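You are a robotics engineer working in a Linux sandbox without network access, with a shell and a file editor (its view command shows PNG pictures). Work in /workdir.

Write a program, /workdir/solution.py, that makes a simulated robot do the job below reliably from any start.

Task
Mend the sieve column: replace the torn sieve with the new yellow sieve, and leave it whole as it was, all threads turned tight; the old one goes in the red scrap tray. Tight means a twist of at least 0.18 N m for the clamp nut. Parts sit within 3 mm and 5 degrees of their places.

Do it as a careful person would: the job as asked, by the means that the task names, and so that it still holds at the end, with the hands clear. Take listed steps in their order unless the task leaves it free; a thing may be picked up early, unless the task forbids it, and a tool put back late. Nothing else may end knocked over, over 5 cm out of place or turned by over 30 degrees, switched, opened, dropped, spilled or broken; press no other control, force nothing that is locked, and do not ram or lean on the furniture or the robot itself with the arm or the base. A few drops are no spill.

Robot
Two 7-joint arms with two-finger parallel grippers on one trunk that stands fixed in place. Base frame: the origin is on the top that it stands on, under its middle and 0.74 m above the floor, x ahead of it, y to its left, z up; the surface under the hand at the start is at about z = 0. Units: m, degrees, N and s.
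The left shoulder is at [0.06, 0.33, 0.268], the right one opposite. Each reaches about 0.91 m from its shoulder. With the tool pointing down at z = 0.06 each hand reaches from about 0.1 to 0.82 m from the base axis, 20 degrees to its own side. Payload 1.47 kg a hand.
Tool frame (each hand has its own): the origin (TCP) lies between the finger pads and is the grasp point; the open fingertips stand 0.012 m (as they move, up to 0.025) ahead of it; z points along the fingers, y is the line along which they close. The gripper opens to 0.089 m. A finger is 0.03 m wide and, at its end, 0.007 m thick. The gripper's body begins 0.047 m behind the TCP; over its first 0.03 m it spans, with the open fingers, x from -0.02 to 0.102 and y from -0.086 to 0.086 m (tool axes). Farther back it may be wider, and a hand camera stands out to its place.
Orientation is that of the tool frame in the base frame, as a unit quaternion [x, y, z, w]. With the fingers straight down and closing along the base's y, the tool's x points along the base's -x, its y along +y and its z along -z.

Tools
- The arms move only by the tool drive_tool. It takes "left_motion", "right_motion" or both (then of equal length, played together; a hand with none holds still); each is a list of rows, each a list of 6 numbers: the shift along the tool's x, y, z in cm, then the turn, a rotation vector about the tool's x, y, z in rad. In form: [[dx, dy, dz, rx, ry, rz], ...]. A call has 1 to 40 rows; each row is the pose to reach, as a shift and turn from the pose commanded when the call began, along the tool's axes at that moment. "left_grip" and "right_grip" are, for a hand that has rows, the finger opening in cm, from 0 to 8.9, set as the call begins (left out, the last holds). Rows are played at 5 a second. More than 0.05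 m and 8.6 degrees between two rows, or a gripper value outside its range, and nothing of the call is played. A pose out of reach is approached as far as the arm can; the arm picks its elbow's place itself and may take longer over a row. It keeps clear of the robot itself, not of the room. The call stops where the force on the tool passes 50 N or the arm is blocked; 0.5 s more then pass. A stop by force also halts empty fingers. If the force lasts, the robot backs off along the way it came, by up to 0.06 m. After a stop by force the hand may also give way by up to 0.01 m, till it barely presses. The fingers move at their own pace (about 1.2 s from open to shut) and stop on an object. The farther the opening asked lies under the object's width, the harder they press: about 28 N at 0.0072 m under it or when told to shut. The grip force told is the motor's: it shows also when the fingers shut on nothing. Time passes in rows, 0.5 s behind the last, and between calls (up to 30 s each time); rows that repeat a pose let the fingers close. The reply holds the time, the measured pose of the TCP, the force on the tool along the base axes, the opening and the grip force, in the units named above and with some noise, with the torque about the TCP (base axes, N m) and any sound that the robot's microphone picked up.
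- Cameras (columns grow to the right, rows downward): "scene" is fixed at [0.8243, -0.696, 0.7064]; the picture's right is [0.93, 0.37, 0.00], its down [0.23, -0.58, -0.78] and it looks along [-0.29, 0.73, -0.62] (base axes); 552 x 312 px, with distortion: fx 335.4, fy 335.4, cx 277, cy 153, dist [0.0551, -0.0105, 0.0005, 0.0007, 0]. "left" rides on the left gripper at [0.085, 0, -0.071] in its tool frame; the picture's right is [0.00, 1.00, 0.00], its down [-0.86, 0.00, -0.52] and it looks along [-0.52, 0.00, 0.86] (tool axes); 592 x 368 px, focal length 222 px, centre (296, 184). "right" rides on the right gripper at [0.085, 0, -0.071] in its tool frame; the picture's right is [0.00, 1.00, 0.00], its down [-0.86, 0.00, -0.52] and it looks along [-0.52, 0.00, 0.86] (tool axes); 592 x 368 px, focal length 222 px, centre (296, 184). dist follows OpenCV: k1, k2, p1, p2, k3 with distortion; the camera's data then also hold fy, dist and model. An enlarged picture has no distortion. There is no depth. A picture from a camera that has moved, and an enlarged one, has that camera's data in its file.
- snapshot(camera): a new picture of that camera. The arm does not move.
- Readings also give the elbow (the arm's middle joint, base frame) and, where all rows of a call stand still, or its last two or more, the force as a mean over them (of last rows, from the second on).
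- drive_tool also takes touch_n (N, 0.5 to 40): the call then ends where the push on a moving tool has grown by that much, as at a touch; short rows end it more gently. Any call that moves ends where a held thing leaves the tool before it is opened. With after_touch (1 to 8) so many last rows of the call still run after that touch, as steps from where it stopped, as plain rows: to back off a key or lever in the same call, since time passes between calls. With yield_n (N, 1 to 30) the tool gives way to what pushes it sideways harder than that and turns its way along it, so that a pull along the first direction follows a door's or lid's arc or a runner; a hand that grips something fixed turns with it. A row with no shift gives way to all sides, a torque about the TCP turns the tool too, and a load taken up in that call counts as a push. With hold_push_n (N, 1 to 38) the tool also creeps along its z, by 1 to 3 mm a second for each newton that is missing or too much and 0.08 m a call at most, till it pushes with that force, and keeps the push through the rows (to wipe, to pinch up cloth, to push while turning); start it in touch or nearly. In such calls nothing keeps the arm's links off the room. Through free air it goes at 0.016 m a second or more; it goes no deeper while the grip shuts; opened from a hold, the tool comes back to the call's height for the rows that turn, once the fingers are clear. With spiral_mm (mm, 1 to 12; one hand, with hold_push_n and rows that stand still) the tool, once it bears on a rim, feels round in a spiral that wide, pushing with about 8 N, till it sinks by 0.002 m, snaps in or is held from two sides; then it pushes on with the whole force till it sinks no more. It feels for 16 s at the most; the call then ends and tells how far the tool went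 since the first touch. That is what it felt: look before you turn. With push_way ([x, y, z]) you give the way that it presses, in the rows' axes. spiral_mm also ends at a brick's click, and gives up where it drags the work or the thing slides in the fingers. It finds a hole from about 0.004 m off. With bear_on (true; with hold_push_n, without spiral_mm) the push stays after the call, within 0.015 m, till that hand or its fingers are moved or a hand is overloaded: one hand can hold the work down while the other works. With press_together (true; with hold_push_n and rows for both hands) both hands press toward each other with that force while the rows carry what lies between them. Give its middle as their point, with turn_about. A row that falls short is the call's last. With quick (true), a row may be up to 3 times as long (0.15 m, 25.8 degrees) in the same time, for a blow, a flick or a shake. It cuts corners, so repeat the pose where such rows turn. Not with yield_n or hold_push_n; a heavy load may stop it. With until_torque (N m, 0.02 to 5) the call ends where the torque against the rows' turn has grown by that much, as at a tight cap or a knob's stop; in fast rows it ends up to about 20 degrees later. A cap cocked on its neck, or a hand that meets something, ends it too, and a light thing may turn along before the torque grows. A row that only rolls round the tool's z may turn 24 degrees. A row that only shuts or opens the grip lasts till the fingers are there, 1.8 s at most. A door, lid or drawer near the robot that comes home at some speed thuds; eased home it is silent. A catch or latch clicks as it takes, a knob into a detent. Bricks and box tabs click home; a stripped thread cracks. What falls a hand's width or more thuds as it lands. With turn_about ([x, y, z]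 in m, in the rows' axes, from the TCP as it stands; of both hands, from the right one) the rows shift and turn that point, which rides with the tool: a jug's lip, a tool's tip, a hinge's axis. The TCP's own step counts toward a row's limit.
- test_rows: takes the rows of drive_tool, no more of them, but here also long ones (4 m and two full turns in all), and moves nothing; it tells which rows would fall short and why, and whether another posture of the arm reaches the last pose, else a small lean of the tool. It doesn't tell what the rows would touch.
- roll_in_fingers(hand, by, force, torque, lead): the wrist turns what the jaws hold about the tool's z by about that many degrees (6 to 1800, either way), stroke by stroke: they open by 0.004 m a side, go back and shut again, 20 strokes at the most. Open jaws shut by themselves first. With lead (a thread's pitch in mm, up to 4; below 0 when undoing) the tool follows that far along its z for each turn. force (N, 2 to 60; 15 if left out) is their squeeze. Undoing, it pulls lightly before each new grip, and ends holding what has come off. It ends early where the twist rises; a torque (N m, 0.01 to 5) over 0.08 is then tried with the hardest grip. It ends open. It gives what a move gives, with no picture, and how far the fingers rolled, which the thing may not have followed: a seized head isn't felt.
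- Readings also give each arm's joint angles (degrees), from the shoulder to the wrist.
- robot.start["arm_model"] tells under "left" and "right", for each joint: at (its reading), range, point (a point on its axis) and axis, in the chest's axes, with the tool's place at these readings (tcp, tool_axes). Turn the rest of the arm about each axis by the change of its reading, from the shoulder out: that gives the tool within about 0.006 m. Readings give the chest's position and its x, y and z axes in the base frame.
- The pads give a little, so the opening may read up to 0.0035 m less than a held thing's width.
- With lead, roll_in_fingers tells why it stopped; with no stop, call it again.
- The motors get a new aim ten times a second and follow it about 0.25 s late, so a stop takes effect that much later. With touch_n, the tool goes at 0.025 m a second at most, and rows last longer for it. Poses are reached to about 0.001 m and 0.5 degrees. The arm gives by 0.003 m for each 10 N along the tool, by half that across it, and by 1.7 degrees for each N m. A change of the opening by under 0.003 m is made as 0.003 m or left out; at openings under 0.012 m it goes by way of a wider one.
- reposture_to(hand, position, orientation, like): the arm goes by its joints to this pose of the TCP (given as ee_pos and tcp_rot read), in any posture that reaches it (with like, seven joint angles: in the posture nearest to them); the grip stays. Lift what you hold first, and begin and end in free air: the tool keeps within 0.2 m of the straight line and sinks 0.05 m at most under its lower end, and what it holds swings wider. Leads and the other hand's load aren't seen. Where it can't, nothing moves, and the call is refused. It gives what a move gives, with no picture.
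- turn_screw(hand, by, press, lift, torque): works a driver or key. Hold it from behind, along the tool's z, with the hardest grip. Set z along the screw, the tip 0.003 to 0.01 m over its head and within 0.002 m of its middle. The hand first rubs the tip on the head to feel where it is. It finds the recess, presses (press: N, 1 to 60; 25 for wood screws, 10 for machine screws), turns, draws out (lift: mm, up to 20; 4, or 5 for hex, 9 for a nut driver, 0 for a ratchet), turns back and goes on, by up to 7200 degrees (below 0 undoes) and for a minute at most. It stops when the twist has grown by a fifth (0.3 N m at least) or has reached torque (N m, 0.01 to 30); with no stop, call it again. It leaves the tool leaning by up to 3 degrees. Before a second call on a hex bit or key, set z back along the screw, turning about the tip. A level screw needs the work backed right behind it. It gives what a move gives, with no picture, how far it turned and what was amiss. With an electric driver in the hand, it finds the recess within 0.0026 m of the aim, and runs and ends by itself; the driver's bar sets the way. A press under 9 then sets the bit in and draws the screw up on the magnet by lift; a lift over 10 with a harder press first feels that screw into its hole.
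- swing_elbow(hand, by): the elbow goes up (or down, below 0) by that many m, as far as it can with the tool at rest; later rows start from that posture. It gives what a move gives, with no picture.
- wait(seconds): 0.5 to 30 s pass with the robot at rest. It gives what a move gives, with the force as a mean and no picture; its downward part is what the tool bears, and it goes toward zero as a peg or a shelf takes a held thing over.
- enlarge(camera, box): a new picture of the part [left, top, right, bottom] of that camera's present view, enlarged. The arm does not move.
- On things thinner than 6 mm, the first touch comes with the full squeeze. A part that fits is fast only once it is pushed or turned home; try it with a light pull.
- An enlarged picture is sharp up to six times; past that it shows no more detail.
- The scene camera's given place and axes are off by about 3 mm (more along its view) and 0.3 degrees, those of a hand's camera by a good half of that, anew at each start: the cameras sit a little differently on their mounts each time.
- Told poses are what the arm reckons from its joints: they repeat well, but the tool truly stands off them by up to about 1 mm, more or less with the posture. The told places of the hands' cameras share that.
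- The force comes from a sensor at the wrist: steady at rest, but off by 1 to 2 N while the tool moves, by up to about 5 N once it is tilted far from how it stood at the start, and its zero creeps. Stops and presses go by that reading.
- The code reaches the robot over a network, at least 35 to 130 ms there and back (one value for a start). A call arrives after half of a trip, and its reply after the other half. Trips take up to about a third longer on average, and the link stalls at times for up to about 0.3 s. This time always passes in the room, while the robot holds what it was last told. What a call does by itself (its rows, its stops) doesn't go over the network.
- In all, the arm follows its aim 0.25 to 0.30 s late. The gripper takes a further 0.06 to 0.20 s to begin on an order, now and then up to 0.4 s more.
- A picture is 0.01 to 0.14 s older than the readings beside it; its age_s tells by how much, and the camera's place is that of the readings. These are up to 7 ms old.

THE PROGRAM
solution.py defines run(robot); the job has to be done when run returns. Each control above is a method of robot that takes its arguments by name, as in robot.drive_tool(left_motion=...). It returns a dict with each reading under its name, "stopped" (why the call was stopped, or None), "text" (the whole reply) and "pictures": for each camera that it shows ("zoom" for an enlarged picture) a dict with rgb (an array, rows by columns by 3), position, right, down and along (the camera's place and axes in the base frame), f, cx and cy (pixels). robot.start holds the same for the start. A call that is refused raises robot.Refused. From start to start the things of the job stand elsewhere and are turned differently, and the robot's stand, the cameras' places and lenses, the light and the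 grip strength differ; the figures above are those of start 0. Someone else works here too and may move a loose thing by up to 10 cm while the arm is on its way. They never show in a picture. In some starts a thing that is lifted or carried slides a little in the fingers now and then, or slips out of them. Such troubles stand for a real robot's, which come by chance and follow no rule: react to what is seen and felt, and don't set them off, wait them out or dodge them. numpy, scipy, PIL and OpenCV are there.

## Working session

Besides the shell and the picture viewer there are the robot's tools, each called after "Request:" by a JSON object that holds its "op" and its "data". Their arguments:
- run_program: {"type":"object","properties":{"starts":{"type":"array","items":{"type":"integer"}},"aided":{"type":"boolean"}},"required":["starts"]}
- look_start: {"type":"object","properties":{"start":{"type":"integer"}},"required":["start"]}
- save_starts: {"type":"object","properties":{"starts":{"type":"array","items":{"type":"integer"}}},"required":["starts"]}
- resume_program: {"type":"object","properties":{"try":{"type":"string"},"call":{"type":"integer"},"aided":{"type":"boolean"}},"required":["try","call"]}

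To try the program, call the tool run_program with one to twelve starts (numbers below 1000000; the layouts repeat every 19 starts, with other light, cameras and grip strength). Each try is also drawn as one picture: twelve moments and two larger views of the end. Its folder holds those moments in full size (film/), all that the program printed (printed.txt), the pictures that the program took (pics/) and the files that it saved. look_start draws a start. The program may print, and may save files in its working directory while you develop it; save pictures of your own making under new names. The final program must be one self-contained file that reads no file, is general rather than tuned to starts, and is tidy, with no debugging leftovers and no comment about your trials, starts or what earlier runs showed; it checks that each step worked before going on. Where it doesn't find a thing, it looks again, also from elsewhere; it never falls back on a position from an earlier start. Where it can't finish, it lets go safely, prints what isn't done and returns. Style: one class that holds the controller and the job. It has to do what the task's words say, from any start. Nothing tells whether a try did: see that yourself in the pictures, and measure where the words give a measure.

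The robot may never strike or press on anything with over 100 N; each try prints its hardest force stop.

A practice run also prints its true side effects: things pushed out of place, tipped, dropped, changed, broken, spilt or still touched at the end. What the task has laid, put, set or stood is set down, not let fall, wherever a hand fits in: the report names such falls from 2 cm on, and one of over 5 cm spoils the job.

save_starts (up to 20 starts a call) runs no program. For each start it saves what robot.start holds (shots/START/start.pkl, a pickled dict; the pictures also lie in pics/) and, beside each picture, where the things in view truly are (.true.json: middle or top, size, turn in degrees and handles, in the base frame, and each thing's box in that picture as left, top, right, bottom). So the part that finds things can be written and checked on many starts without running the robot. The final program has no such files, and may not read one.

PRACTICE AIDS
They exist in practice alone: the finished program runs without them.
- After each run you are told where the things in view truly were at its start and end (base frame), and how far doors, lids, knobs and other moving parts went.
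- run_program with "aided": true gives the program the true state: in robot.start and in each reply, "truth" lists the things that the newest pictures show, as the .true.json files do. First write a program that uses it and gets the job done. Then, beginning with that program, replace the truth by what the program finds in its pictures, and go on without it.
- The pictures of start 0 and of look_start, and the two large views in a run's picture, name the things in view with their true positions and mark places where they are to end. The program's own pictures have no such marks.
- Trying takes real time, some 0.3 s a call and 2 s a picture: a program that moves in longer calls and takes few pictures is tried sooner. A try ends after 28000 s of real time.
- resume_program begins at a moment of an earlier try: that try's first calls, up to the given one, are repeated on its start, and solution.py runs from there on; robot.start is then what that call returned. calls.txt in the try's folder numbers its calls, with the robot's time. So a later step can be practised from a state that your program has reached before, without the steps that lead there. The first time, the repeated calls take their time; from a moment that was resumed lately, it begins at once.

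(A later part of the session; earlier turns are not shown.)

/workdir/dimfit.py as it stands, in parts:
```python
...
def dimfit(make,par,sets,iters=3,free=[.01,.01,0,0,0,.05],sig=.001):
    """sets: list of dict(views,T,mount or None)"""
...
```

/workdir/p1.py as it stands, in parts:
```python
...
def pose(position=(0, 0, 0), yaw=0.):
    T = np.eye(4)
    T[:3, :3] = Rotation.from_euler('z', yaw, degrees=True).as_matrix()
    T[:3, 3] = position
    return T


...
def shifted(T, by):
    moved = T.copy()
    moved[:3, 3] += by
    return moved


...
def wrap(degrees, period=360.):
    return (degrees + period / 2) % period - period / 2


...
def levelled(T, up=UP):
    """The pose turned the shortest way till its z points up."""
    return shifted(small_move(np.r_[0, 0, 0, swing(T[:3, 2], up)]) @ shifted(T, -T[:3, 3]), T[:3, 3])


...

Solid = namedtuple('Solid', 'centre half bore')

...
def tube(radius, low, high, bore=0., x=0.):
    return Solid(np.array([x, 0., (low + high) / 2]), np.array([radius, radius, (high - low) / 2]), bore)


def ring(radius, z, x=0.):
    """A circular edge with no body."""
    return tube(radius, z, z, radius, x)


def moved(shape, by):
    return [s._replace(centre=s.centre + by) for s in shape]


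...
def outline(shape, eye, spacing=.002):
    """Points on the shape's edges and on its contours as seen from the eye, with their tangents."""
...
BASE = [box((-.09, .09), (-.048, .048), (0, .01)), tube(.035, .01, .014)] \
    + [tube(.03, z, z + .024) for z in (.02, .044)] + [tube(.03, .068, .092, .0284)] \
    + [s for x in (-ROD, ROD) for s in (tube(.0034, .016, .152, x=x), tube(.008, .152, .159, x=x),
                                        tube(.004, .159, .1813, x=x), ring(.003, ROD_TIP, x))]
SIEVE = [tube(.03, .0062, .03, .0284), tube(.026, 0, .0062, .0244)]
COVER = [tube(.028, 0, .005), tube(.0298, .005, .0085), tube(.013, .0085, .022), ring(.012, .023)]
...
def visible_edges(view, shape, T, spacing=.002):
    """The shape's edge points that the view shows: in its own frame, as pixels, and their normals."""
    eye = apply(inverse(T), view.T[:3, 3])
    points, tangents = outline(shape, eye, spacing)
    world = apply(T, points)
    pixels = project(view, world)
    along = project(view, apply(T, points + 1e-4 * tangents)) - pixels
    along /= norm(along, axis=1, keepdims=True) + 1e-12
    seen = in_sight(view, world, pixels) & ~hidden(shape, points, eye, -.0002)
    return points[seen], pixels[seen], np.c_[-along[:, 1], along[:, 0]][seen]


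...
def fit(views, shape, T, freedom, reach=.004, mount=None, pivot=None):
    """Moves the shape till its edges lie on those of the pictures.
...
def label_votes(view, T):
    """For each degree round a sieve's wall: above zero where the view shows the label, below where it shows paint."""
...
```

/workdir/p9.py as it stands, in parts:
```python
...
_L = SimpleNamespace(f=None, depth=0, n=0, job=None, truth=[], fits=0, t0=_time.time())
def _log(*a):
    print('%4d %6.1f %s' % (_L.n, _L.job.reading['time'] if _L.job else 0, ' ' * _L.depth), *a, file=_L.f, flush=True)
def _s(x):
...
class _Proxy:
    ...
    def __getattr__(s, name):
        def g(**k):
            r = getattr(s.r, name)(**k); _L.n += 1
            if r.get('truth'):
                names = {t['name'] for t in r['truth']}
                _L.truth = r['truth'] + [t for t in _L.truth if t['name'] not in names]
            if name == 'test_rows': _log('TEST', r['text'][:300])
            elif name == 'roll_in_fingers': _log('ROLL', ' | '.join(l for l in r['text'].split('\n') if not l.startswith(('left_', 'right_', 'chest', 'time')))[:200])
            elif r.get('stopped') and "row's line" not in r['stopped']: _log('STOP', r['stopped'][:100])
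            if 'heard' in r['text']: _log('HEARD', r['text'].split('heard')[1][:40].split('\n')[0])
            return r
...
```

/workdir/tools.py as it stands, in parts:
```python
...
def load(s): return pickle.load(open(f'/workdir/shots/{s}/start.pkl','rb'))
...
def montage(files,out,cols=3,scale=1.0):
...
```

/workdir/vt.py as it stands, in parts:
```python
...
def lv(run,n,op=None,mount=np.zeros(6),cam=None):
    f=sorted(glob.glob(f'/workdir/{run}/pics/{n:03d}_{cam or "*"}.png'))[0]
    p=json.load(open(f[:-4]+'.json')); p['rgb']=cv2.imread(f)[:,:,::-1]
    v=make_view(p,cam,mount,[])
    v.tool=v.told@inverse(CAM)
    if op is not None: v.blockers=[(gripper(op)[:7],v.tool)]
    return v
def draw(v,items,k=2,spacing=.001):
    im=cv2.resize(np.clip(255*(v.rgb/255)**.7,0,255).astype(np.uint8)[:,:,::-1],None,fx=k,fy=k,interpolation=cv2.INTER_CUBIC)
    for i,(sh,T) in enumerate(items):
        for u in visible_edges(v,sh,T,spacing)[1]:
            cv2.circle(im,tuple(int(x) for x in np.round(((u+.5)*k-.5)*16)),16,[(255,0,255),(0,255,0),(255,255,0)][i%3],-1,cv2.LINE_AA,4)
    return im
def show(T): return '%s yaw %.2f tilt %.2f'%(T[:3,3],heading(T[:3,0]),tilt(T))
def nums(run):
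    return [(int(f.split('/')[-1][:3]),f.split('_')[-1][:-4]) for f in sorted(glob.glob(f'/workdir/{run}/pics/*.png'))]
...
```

```bash
cd /workdir && cat > t10.py <<'E'
from vt import *
m=np.array([-0.4717,-1.0441,1.7649,8.4652,-0.4794,0.0026])*1e-3
run='runs/015_start20'
print([n for n,k in nums(run) if 238<n<300 and k=='zoom'])
ims=[]
for n,op,T in ((241,.06,pose((.5090,.3243,.006))),(248,.078,pose((.5090,.3243,.006))),(268,.078,pose((.535,.0975,.086)))):
    v=lv(run,n,op,m)
    print(n,v.T[:3,3],v.f)
    ims+=[draw(v,[],2)[:,200:1000],draw(v,[(SIEVE,T)],2,.003)[:,200:1000]]
tools.montage([ims[i] for i in (0,2,4,1,3,5)],'v/m1.png',3,.85)
E
python t10.py
```

```text
[241, 246, 248, 254, 257, 259, 260, 262, 268, 270, 272, 279, 280, 281, 283, 289, 291, 293]
241 [0.5392 0.0112 0.2293] [680.5 680.5]
248 [ 0.4411 -0.3425  0.1233] [497.8 497.8]
268 [0.5655 0.3854 0.1173] [497.5 497.5]
```

View /workdir/v/m1.png

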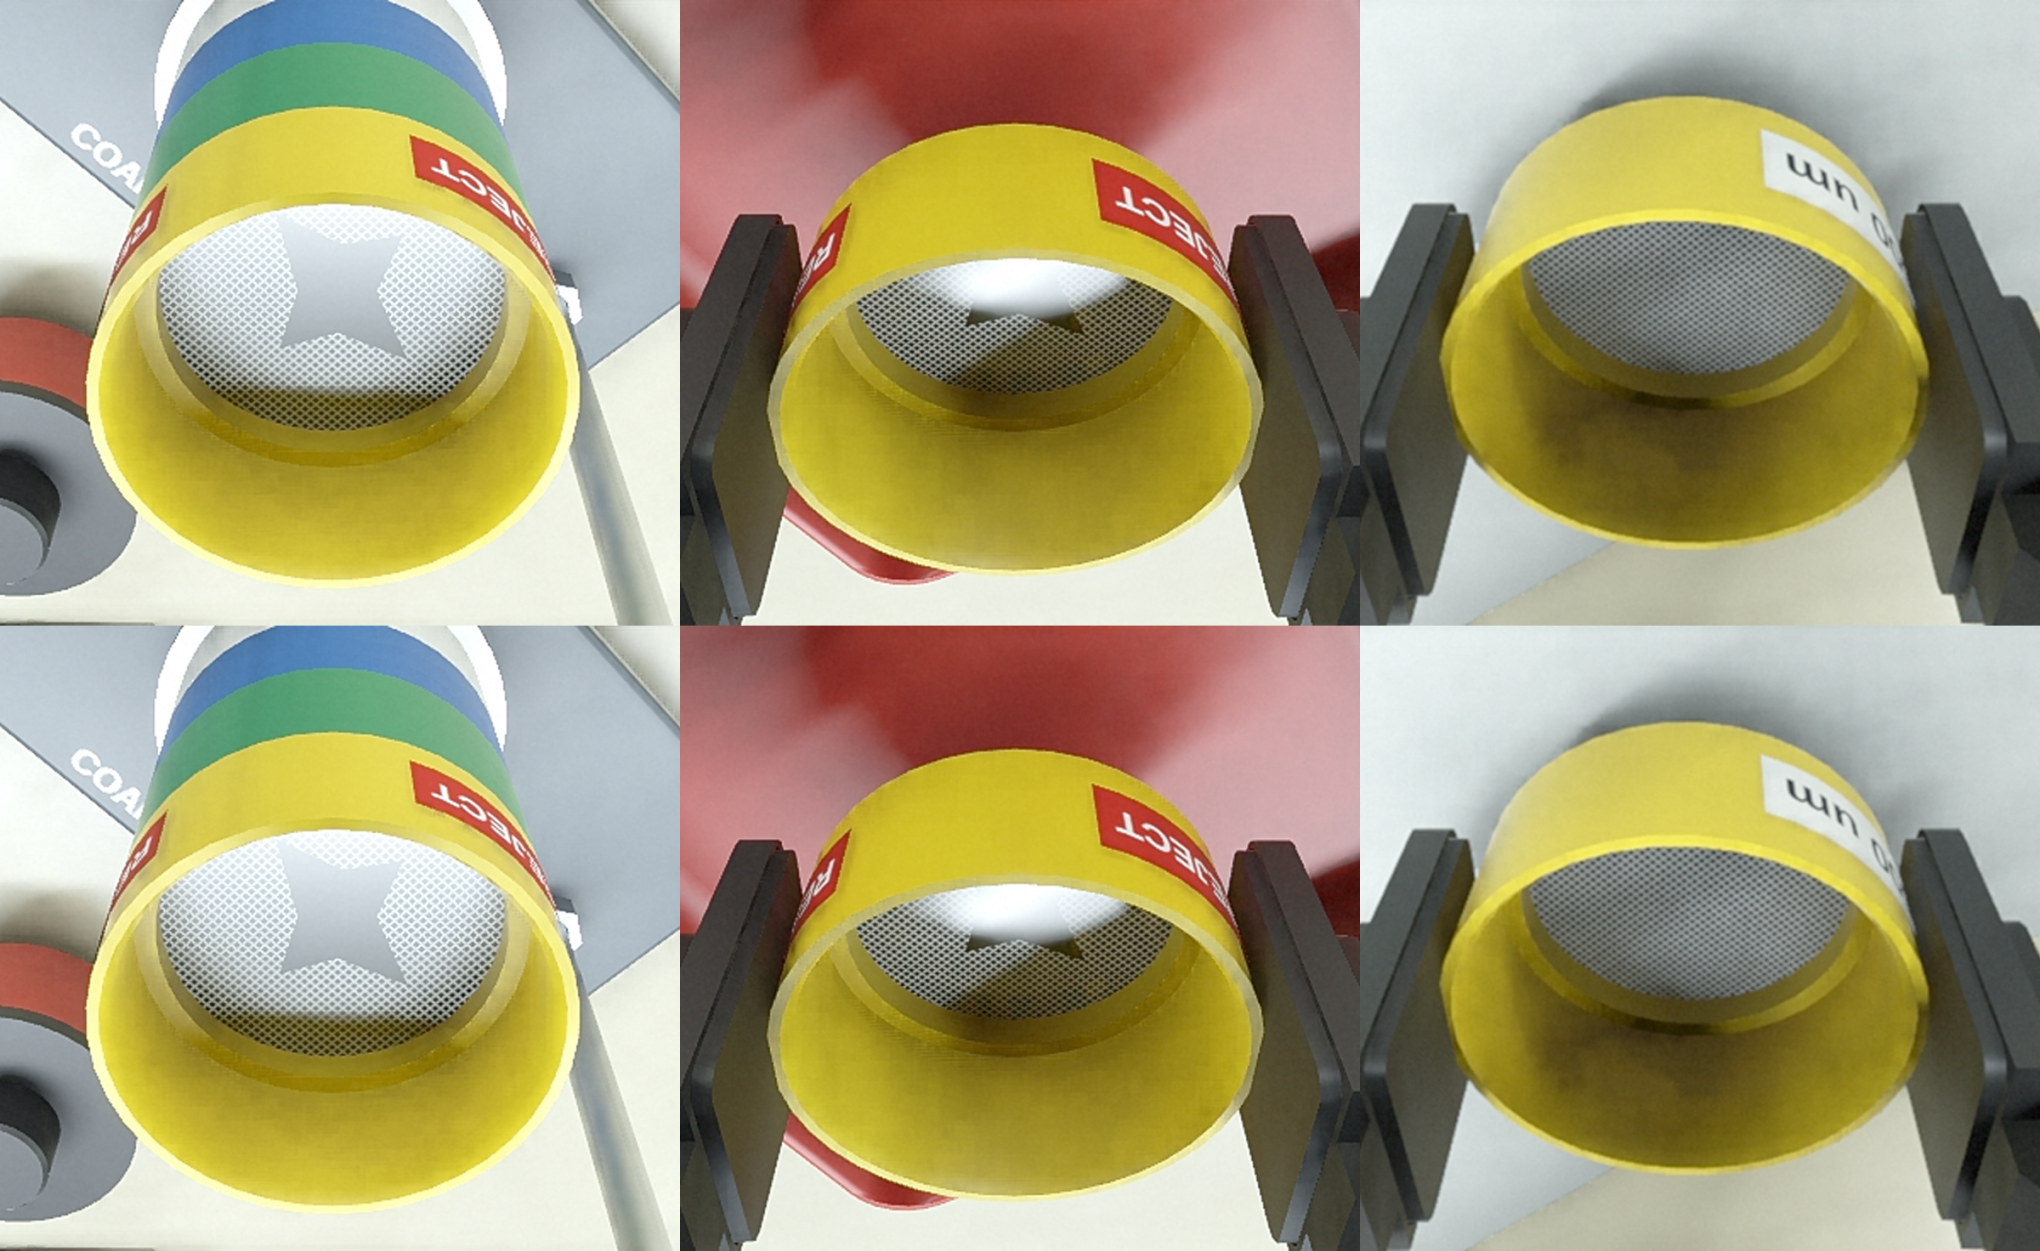

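```bash
cd /workdir && cat dimfit.py | head -60; python - <<'E'
from vt import *
for s in (20,21,28,19):
    run=f'runs/015_start{s}'
    out=[]
    for n,k in nums(run):
        if k=='zoom':
            p=json.load(open(f'{run}/pics/{n:03d}_zoom.json'))
            if 450<p['f']<800 and p['position'][2]<.2 and p['position'][1]>.12: out.append((n,np.round(p['position'],3).tolist()))
    print(s,out[:12])
E
```

```text
from vt import *
from scipy.spatial import cKDTree
def dimfit(make,par,sets,iters=3,free=[.01,.01,0,0,0,.05],sig=.001):
    """sets: list of dict(views,T,mount or None)"""
    keys=list(par)
    for it in range(iters):
        sh=make(**par); A=np.diag([sig**-2]*len(keys)).astype(float); b=np.zeros(len(keys)); scs=[]
        for S in sets:
            fr=S.get('free',free)
            T,sc,m=fit(S['views'],sh,S['T'],fr,.003 if it==0 else .0015,S['mount']); S['T']=T; scs.append(sc)
            if S['mount'] is not None: S['mount']=m
            J=[];r=[];w=[]
            for v in S['views']:
                M=match_edges(v,sh,T,.0009)
                if not M: continue
                eye=apply(inverse(T),v.T[:3,3]); P0=outline(sh,eye)[0]; idx=cKDTree(P0).query(M.points)[1]
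                res=lambda P,T=T,C=v.T:((to_pixels(v,apply(inverse(C)@T,P))-M.found)*M.normals).sum(1)
                r0=res(M.points); cols=[]
                for k in keys:
                    P1=outline(make(**{**par,k:par[k]+1e-7}),eye)[0]
                    cols.append((res(P1[idx])-r0)/1e-7 if len(P1)==len(P0) else 0*r0)
                for i in range(6):
                    d=np.eye(6)[i]*1e-6
                    cols.append((res(M.points,shifted(small_move(d)@shifted(T,-T[:3,3]),T[:3,3]))-r0)/1e-6)
                for i in range(6): cols.append((res(M.points,T,v.T@small_move(np.eye(6)[i]*1e-6))-r0)/1e-6)
                nz=np.hypot(.3,M.scale*.0002)
                J.append(np.array(cols).T/nz[:,None]); r.append(r0/nz); w.append(.2*M.strength/(1+(r0/nz)**2/2))
            J=np.vstack(J);r=np.concatenate(r);w=np.concatenate(w); n=len(keys)
            pri=np.r_[np.maximum(fr,1e-7),MOUNT_ERROR if S['mount'] is not None else [1e-7]*6]**-2.
            H=(J.T*w)@J; g=(J.T*w)@r; H[n:,n:]+=np.diag(pri)
            if S['mount'] is not None: g[-6:]+=S['mount']*pri[-6:]
            K=H[:n,n:]@np.linalg.inv(H[n:,n:]); A+=H[:n,:n]-K@H[n:,:n]; b+=g[:n]-K@g[n:]
        d=-np.linalg.solve(A,b)*1.3
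        for k,x in zip(keys,d): par[k]+=x
        print(it,round(np.mean(scs),3),{k:round(float(x)*1e3,2) for k,x in par.items()})
    print('sd',np.round(np.sqrt(np.diag(np.linalg.inv(A)))*1e3,2))
    return par
20 [(218, [0.687, 0.188, 0.123]), (223, [0.688, 0.188, 0.147]), (257, [0.589, 0.351, 0.145]), (259, [0.59, 0.352, 0.147]), (260, [0.59, 0.352, 0.147]), (262, [0.564, 0.387, 0.151]), (268, [0.566, 0.385, 0.119]), (289, [0.509, 0.18, 0.198]), (309, [0.509, 0.178, 0.199]), (330, [0.509, 0.178, 0.199]), (372, [0.509, 0.178, 0.2]), (392, [0.509, 0.178, 0.199])]
21 [(259, [0.565, 0.3, 0.145]), (261, [0.558, 0.303, 0.14]), (262, [0.558, 0.303, 0.14]), (264, [0.559, 0.298, 0.16]), (265, [0.559, 0.298, 0.16]), (267, [0.529, 0.36, 0.15]), (273, [0.53, 0.358, 0.121])]
28 [(256, [0.638, 0.208, 0.145]), (259, [0.637, 0.206, 0.147]), (260, [0.637, 0.206, 0.147]), (262, [0.611, 0.167, 0.152]), (268, [0.61, 0.167, 0.118]), (335, [0.664, 0.15, 0.159]), (338, [0.622, 0.165, 0.146]), (343, [0.622, 0.165, 0.113])]
19 [(250, [0.633, 0.302, 0.145]), (252, [0.633, 0.299, 0.146]), (253, [0.634, 0.299, 0.146]), (255, [0.618, 0.34, 0.152]), (260, [0.618, 0.337, 0.12])]
```

```bash
cd /workdir && for s in 19 20 21 23 28; do grep -h "calibrate" runs/015_start$s/log.txt | sed 's/.*calibrate//;s/<.*tilt 0//' | tr '\n' ' '; echo; done; cat > t10.py <<'E'
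from vt import *
m=np.array([-0.4717,-1.0441,1.7649,8.4652,-0.4794,0.0026])*1e-3
run='runs/015_start20'
ims=[]
for n,op,T in ((257,.06,pose((.5090,.3243,.006))),(262,.078,pose((.5090,.3243,.006))),(283,.078,pose((.535,.0975,.086)))):
    v=lv(run,n,op,m)
    T1,q,_=fit([v],SIEVE,T,[.01,.01,.004,.05,.05,0],.006); print(show(T1),q)
    T0,q,_=fit([v],SIEVE,T,[.01,.01,0,0,0,0],.003); print(show(T0),q)
    ims+=[draw(v,[(SIEVE,T0)],2,.003)[:,200:1000],draw(v,[(SIEVE,T1)],2,.003)[:,200:1000]]
tools.montage([ims[i] for i in (0,2,4,1,3,5)],'v/m1.png',3,.85)
E
python t10.py
```

```text
 right   [-0.7854  1.2036  0.2464  3.6665  0.6119 -0.2366] 
 left   [ 0.6818  1.0084 -0.5638  5.9077  2.0738  1.2076]  right   [-0.4717 -1.0441  1.7649  8.4652 -0.4794  0.0026] 
 left   [-1.3613  1.127   1.3261  1.9327 -3.8091 -2.0435]  right   [-1.2681  0.2471  1.1594  4.3624 -0.5361 -0.5068] 
 right   [ 0.4071  0.5153 -2.0937  3.15    0.6591 -0.8308]  left   [-1.4356  0.0462 -1.5943  9.2434  2.0611  2.0631] 
 left   [-0.3163 -0.2031  4.0349  4.7722  0.2335  0.2658]  right   [ 0.3719 -0.2724  0.6132  3.9804  2.6959  0.8942] 
[0.5089 0.3252 0.0028] yaw -0.00 tilt 0.49 0.8185539456383493
[0.5099 0.3257 0.006 ] yaw 0.00 tilt 0.00 0.5909211624051428
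[0.508  0.3255 0.0028] yaw -0.00 tilt 0.50 0.8260741718448487
[0.5087 0.3262 0.006 ] yaw 0.00 tilt 0.00 0.6230139427155593
[0.5338 0.0994 0.0837] yaw 0.00 tilt 1.48 0.7868102373842042
[0.5336 0.0996 0.086 ] yaw 0.00 tilt 0.00 0.6414650642111324
```

View /workdir/v/m1.png

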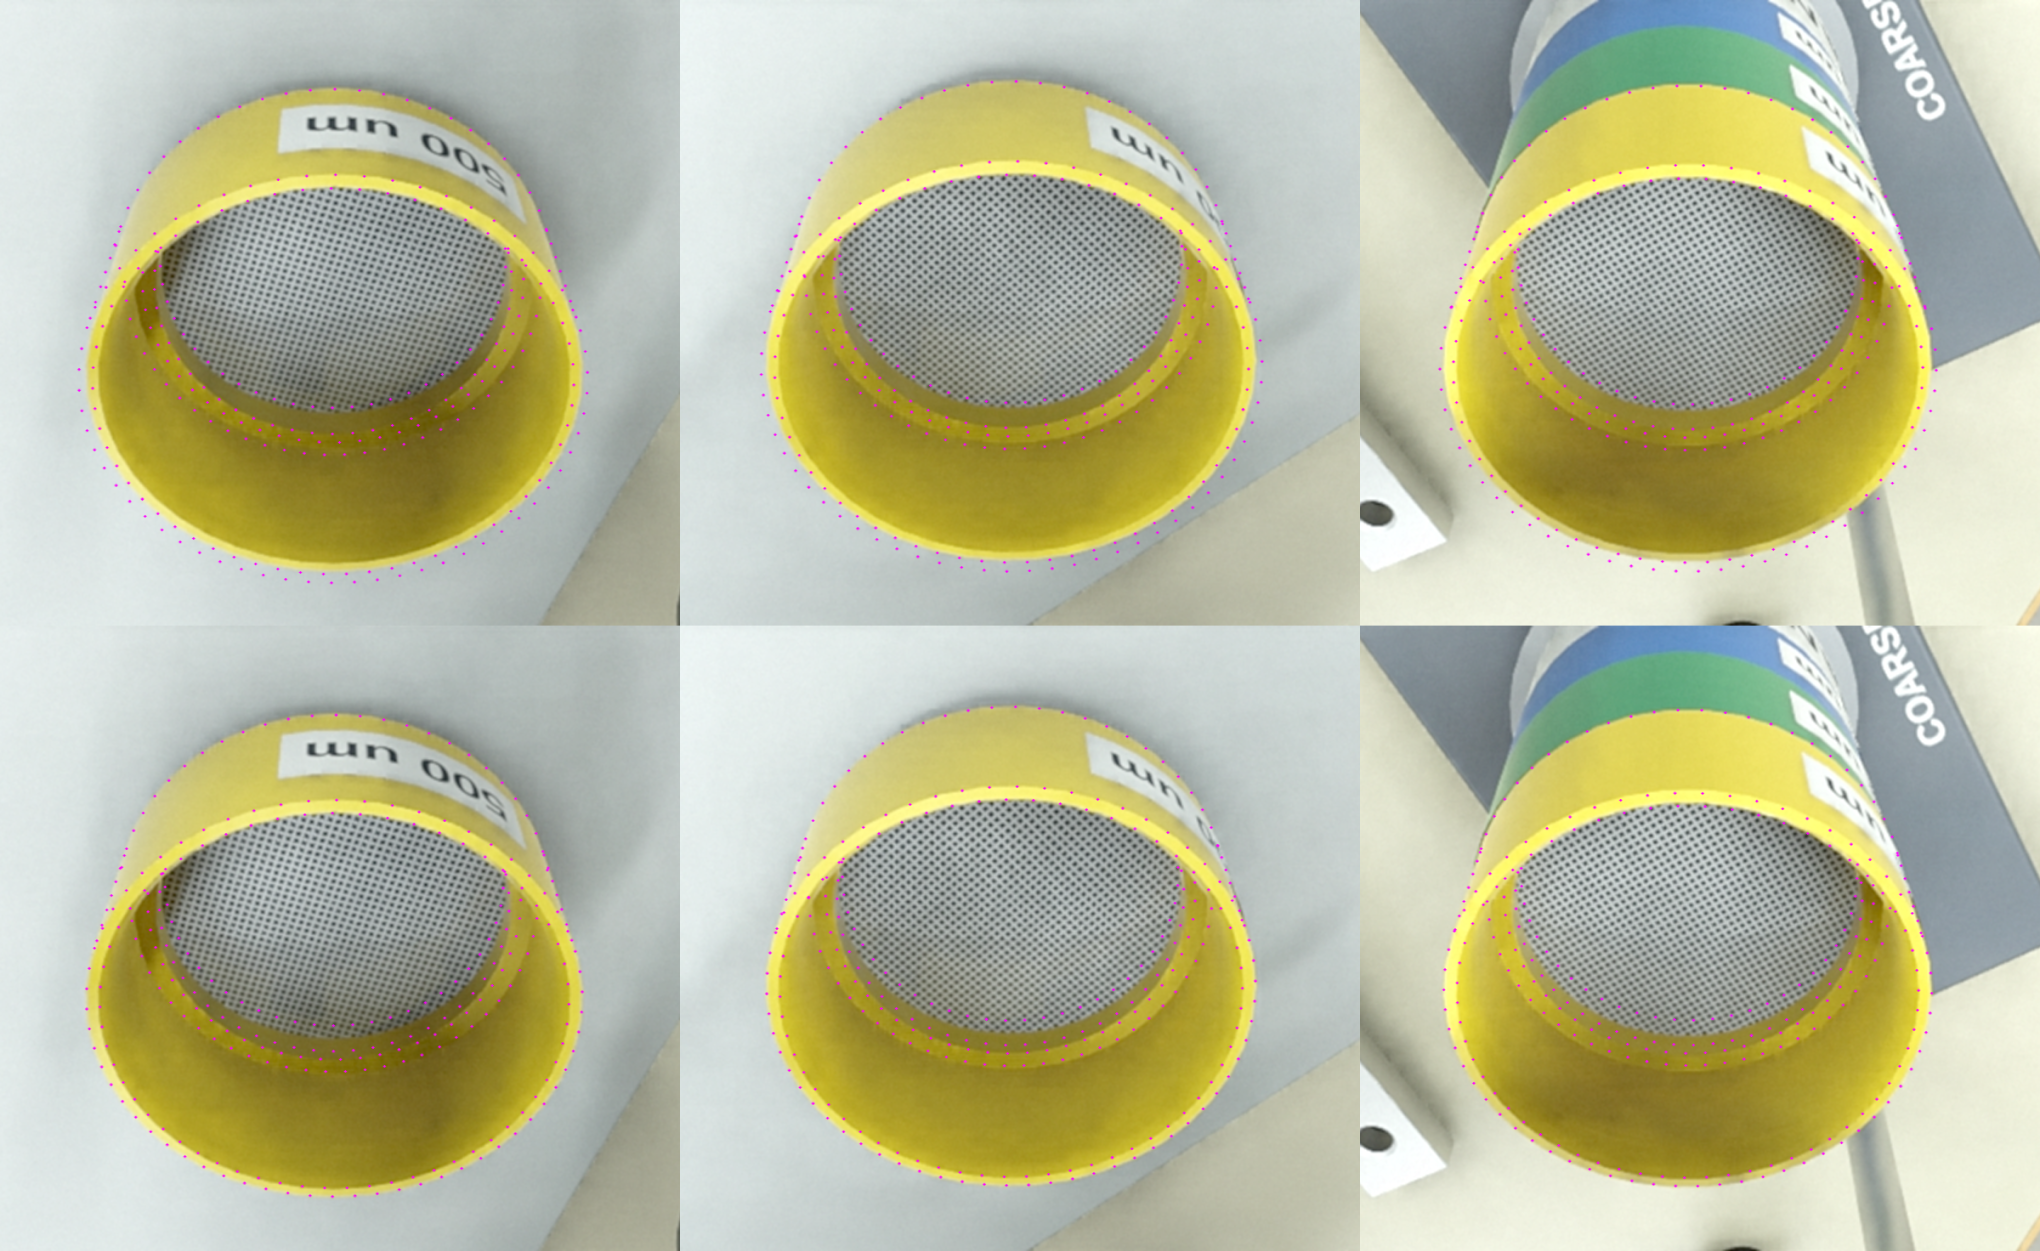

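```bash
cd /workdir && python - <<'E'
s=open('p1.py').read()
s=s.replace("Solid = namedtuple('Solid', 'centre half bore')","Solid = namedtuple('Solid', 'centre half bore sharp', defaults=[True])")
s=s.replace('''def moved(shape, by):''','''def filler(*sizes):
    """A tube that takes up room but shows no edges."""
    return tube(*sizes)._replace(sharp=False)


def moved(shape, by):''')
s=s.replace("points, tangents = outline(shape, eye, spacing)\n    world","points, tangents = outline([s for s in shape if s.sharp], eye, spacing)\n    world")
open('p1.py','w').write(s)
s=open('dimfit.py').read()
s=s.replace("P0=outline(sh,eye)[0]","P0=outline([x for x in sh if x.sharp],eye)[0]").replace("outline(make(**{**par,k:par[k]+1e-7}),eye)[0]","outline([x for x in make(**{**par,k:par[k]+1e-7}) if x.sharp],eye)[0]")
open('dimfit.py','w').write(s)
E
cat > t11.py <<'E'
from dimfit import *
M={20:[0.6818,1.0084,-0.5638,5.9077,2.0738,1.2076],21:[-1.3613,1.127,1.3261,1.9327,-3.8091,-2.0435],28:[-0.3163,-0.2031,4.0349,4.7722,0.2335,0.2658]}
P={20:((.509,.324,.006),(257,262)),21:((.4765,.2955,.006),(259,264,267)),28:((.555,.231,.006),(256,262))}
def make(ri,zb,zl,rl,rm,zm):
    return [tube(.03,zb,.03,ri), ring(rl,zl), ring(rm,zm), ring(.026,0), ring(.0244,0), filler(.025,zm-.0006,zm), filler(.0284,.003,zl-.0001,.0262), filler(.026,0,.003,.0251)]
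par=dict(ri=.0284,zb=.0062,zl=.0062,rl=.026,rm=.025,zm=.0025)
sets=[]
for s,(p,ns) in P.items():
    for n in ns:
        v=lv(f'runs/015_start{s}',n,.078,np.array(M[s])*1e-3)
        sets.append(dict(views=[v],T=pose(p),mount=None,free=[.01,.01,.002,0,0,0]))
par=dimfit(make,par,sets,5)
ims=[]
for S in sets:
    T,q,_=fit(S['views'],make(**par),shifted(S['T'],[.002,-.002,-.002]),[.01,.01,.004,.05,.05,0],.006); print(show(S['T']),show(T),round(q,2))
    ims.append(draw(S['views'][0],[(make(**par),T)],2,.003)[:,200:1000])
tools.montage(ims[:6],'v/m1.png',3,.7)
E
python t11.py
```

```text
0 0.9 {'ri': 28.52, 'zb': 6.0, 'zl': 5.97, 'rl': 25.84, 'rm': 24.85, 'zm': 2.25}
1 0.912 {'ri': 28.53, 'zb': 6.02, 'zl': 6.36, 'rl': 25.49, 'rm': 24.59, 'zm': 2.54}
2 0.928 {'ri': 28.53, 'zb': 6.04, 'zl': 6.9, 'rl': 25.08, 'rm': 24.52, 'zm': 2.59}
3 0.946 {'ri': 28.55, 'zb': 5.55, 'zl': 7.35, 'rl': 24.8, 'rm': 24.53, 'zm': 2.52}
4 0.958 {'ri': 28.54, 'zb': 5.51, 'zl': 7.56, 'rl': 24.66, 'rm': 24.52, 'zm': 2.52}
sd [0.03 0.14 0.13 0.06 0.07 0.14]
[0.508  0.3234 0.0056] yaw 0.00 tilt 0.00 [0.5082 0.3235 0.0057] yaw -0.00 tilt 0.33 0.95
[0.5081 0.3234 0.0055] yaw 0.00 tilt 0.00 [0.5082 0.3235 0.0057] yaw -0.00 tilt 0.21 0.97
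[0.4755 0.2951 0.006 ] yaw 0.00 tilt 0.00 [0.4756 0.2951 0.0061] yaw -0.00 tilt 0.16 0.91
[0.4754 0.2951 0.0061] yaw 0.00 tilt 0.00 [0.4756 0.2952 0.0062] yaw -0.00 tilt 0.27 0.98
[0.4757 0.2944 0.0058] yaw 0.00 tilt 0.00 [0.4757 0.2945 0.0059] yaw -0.00 tilt 0.25 0.98
[0.5544 0.2314 0.0061] yaw 0.00 tilt 0.00 [0.5546 0.2314 0.0062] yaw -0.00 tilt 0.34 0.96
[0.5541 0.2315 0.0058] yaw 0.00 tilt 0.00 [0.5542 0.2314 0.0059] yaw 0.00 tilt 0.18 0.96
```

View /workdir/v/m1.png

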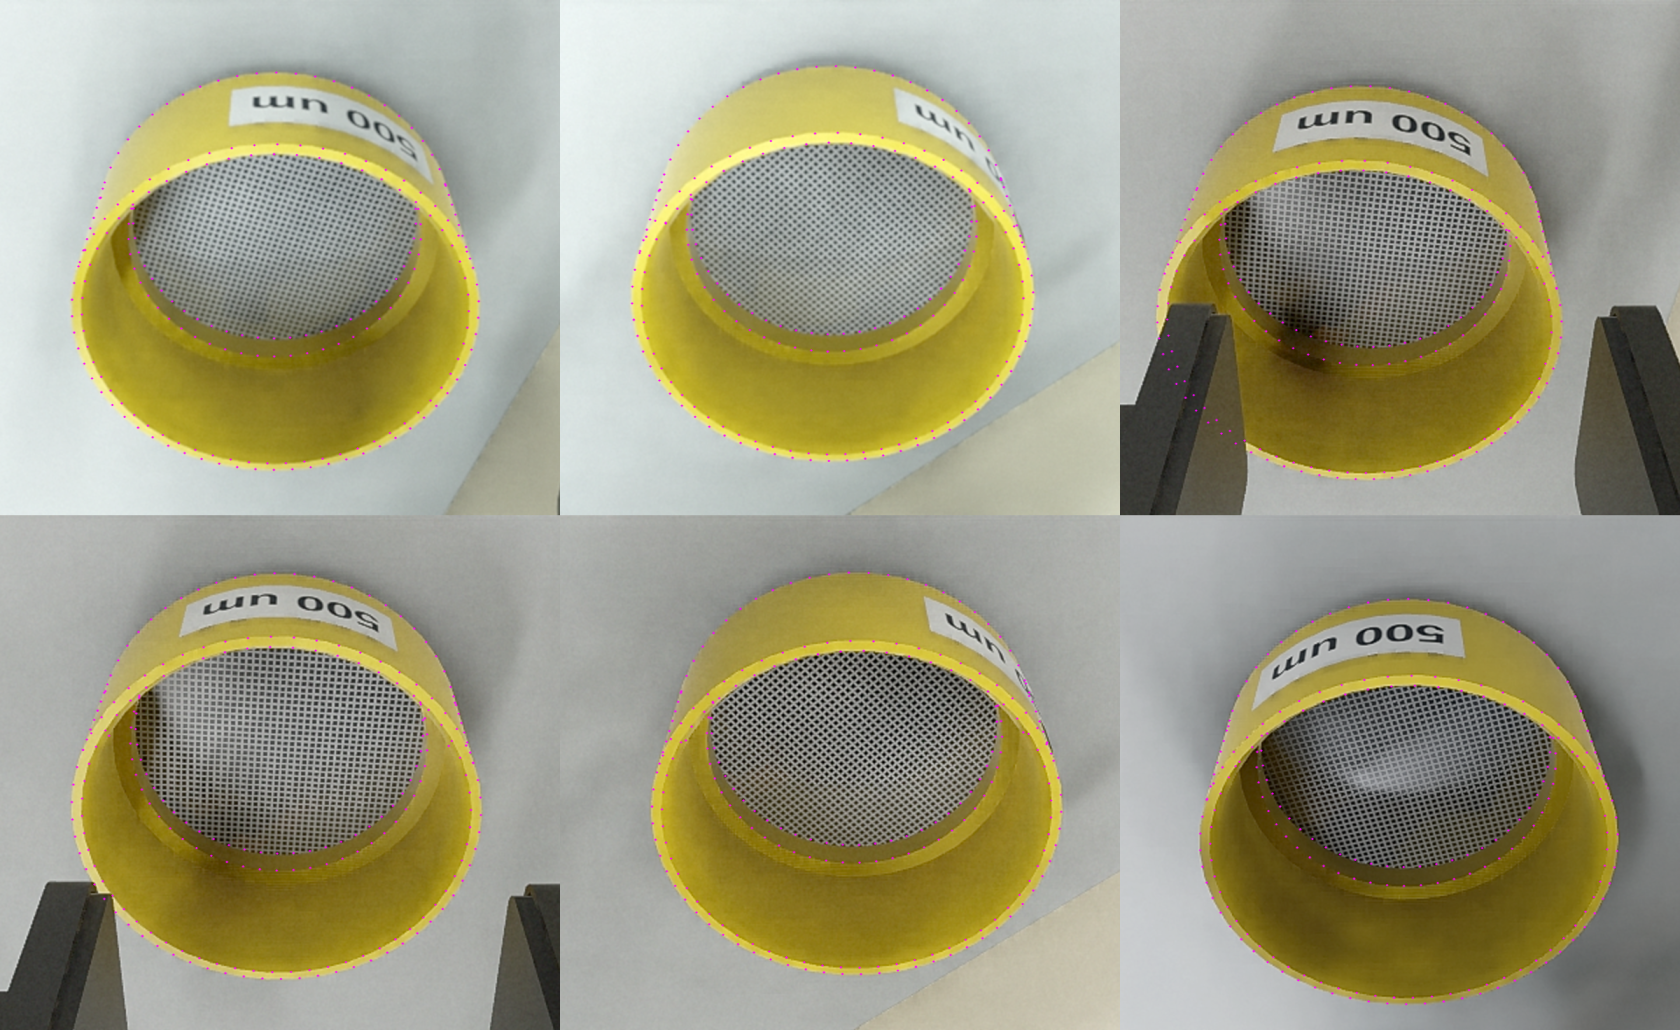

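```bash
cd /workdir && python - <<'E'
s=open('p1.py').read()
s=s.replace("SIEVE = [tube(.03, .0062, .03, .0284), tube(.026, 0, .0062, .0244)]","""SIEVE = [tube(.03, .006, .03, .0285), ring(.0285, .0076), ring(.026, 0)] + [ring(.0245, z) for z in (0, .0025, .0076)] \\
    + [filler(.0287, .004, .0076, .0245), filler(.026, 0, .004, .0245), filler(.0247, .0018, .0025)]""")
s=s.replace("tube(.03, .068, .092, .0284)]","tube(.03, .068, .092, .0285)]")
open('p1.py','w').write(s)
s=open('p9.py').read()
s=s.replace("print('%4d %6.1f %s' % (_L.n, ","print('%4d p%-3d %6.1f %s' % (_L.n, _L.pics, ").replace("fits=0,","pics=0,")
s=s.replace("_L.n += 1\n","_L.n += 1; _L.pics += name in ('snapshot', 'enlarge')\n")
open('p9.py','w').write(s)
E
cat >> vt.py <<'E'
def pk(run,k):
    """file number of the k-th picture taken (p-number in log.txt)"""
    return [n for n,c in nums(run) if n>0][k-1]
E
sed -n 200,230p runs/015_start21/log.txt | cut -c1-150 | grep travel; python - <<'E'
from vt import *
run='runs/015_start21'
m=np.array([-1.3613,1.127,1.3261,1.9327,-3.8091,-2.0435])*1e-3
ns=[n for n,k in nums(run) if k=='zoom' and 290<n<325]
ims=[]
T=pose((.5107,-.1163,.086),34.9)
for n in ns:
    v=lv(run,n,.078,m)
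    if v.f[0]>800: continue
    T1,q,_=fit([v],SIEVE,T,[.01,.01,.004,.05,.05,0],.006)
    votes=label_votes(v,levelled(T1)); w=np.abs(wrap(np.arange(360) - np.arange(360)[:, None])) <= 31
    print(n,show(T1),round(q,2),(w@votes).argmax(),(w@votes).max(),np.round(votes[225:320:5],1))
    ims.append(draw(v,[],1)[:,100:500])
tools.montage(ims[:12:2],'v/m1.png',3,1)
E
```

```text
 252  440.0    travel <0.5100 -0.1159 0.2058 y124.9 t0.0> [-0.9343  0.0521  0.6156] q7 -20.9
 255  444.9    travel <0.5100 -0.1159 0.1558 y-115.1 t0.0> [-0.3343  0.0521 -0.2844] q7 90.8
 258  453.1    travel <0.5100 -0.1159 0.1558 y4.9 t0.0> [-1.2343  0.3521 -0.3844] q7 -134.6
 262  460.9    travel <0.5100 -0.1159 0.1558 y-175.1 t0.0> [ 0.5657 -0.6479  0.5156] q7 34.6
 265  464.7    travel <0.5100 -0.1159 0.2058 y119.9 t0.0> [ 0.3657 -0.2479  0.6156] q7 -25.3
 268  470.6    travel <0.5100 -0.1159 0.2058 y-75.7 t0.0> [ 0.4657 -0.7479  0.5156] q7 129.9
 271  478.4    travel <0.5100 -0.1159 0.1558 y59.9 t0.0> [ 0.0657 -0.9479  0.8156] q7 -81.7
 274  481.9    travel <0.5100 -0.1159 0.2058 y120.9 t0.0> [ 0.1657 -0.4479  0.4156] q7 -23.8
 277  486.3   travel <0.3300 0.4200 0.3400 y-175.9 t0.0> [-1.3 -0.6  0.3] q7 20.1
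292 [ 0.5104 -0.116   0.0861] yaw 34.90 tilt 0.46 0.92 111 0.0 [-0. -0. -0. -0. -0. -0. -0. -0. -0. -0. -0. -0. -0. -0. -0. -0. -0. -0. -0.]
293 [ 0.5103 -0.1159  0.086 ] yaw 34.90 tilt 0.45 0.92 111 0.0 [-0. -0. -0. -0. -0. -0. -0. -0. -0. -0. -0. -0. -0. -0. -0. -0. -0. -0. -0.]
295 [ 0.5105 -0.1157  0.086 ] yaw 34.90 tilt 0.38 0.9 0 0.0 [-0. -0. -0. -0. -0. -0. -0. -0. -0. -0. -0. -0. -0. -0. -0. -0. -0. -0. -0.]
296 [ 0.5105 -0.1157  0.0859] yaw 34.90 tilt 0.36 0.9 0 0.0 [-0. -0. -0. -0. -0. -0. -0. -0. -0. -0. -0. -0. -0. -0. -0. -0. -0. -0. -0.]
299 [ 0.5102 -0.1158  0.0858] yaw 34.90 tilt 0.53 0.92 265 13.039203 [-0.  -0.  -0.  -0.  -0.  -0.  -0.  -0.   0.   0.   0.   0.   1.   1.   0.9 -1.  -1.  -1.  -1. ]
300 [ 0.5102 -0.1158  0.0857] yaw 34.90 tilt 0.44 0.89 265 13.011856 [-0.  -0.  -0.  -0.  -0.  -0.  -0.  -0.   0.   0.   0.   0.   1.   1.   0.9 -1.  -1.  -1.  -1. ]
309 [ 0.5103 -0.1158  0.0857] yaw 34.90 tilt 0.41 0.91 269 16.920998 [-1. -1. -1.  1.  1.  1.  0.  0.  0.  0. -0. -0. -0. -0. -0. -0. -0. -0. -0.]
310 [ 0.5103 -0.1157  0.0857] yaw 34.90 tilt 0.31 0.9 269 16.894497 [-1. -1. -1.  1.  1.  1.  0.  0.  0.  0. -0. -0. -0. -0. -0. -0. -0. -0. -0.]
317 [ 0.5107 -0.1163  0.086 ] yaw 34.90 tilt 0.00 0.0 0 0.0 [-0. -0. -0. -0. -0. -0. -0. -0. -0. -0. -0. -0. -0. -0. -0. -0. -0. -0. -0.]
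319 [ 0.5107 -0.1163  0.086 ] yaw 34.90 tilt 0.00 0.0 0 0.0 [-0. -0. -0. -0. -0. -0. -0. -0. -0. -0. -0. -0. -0. -0. -0. -0.  0. -0. -0.]
```

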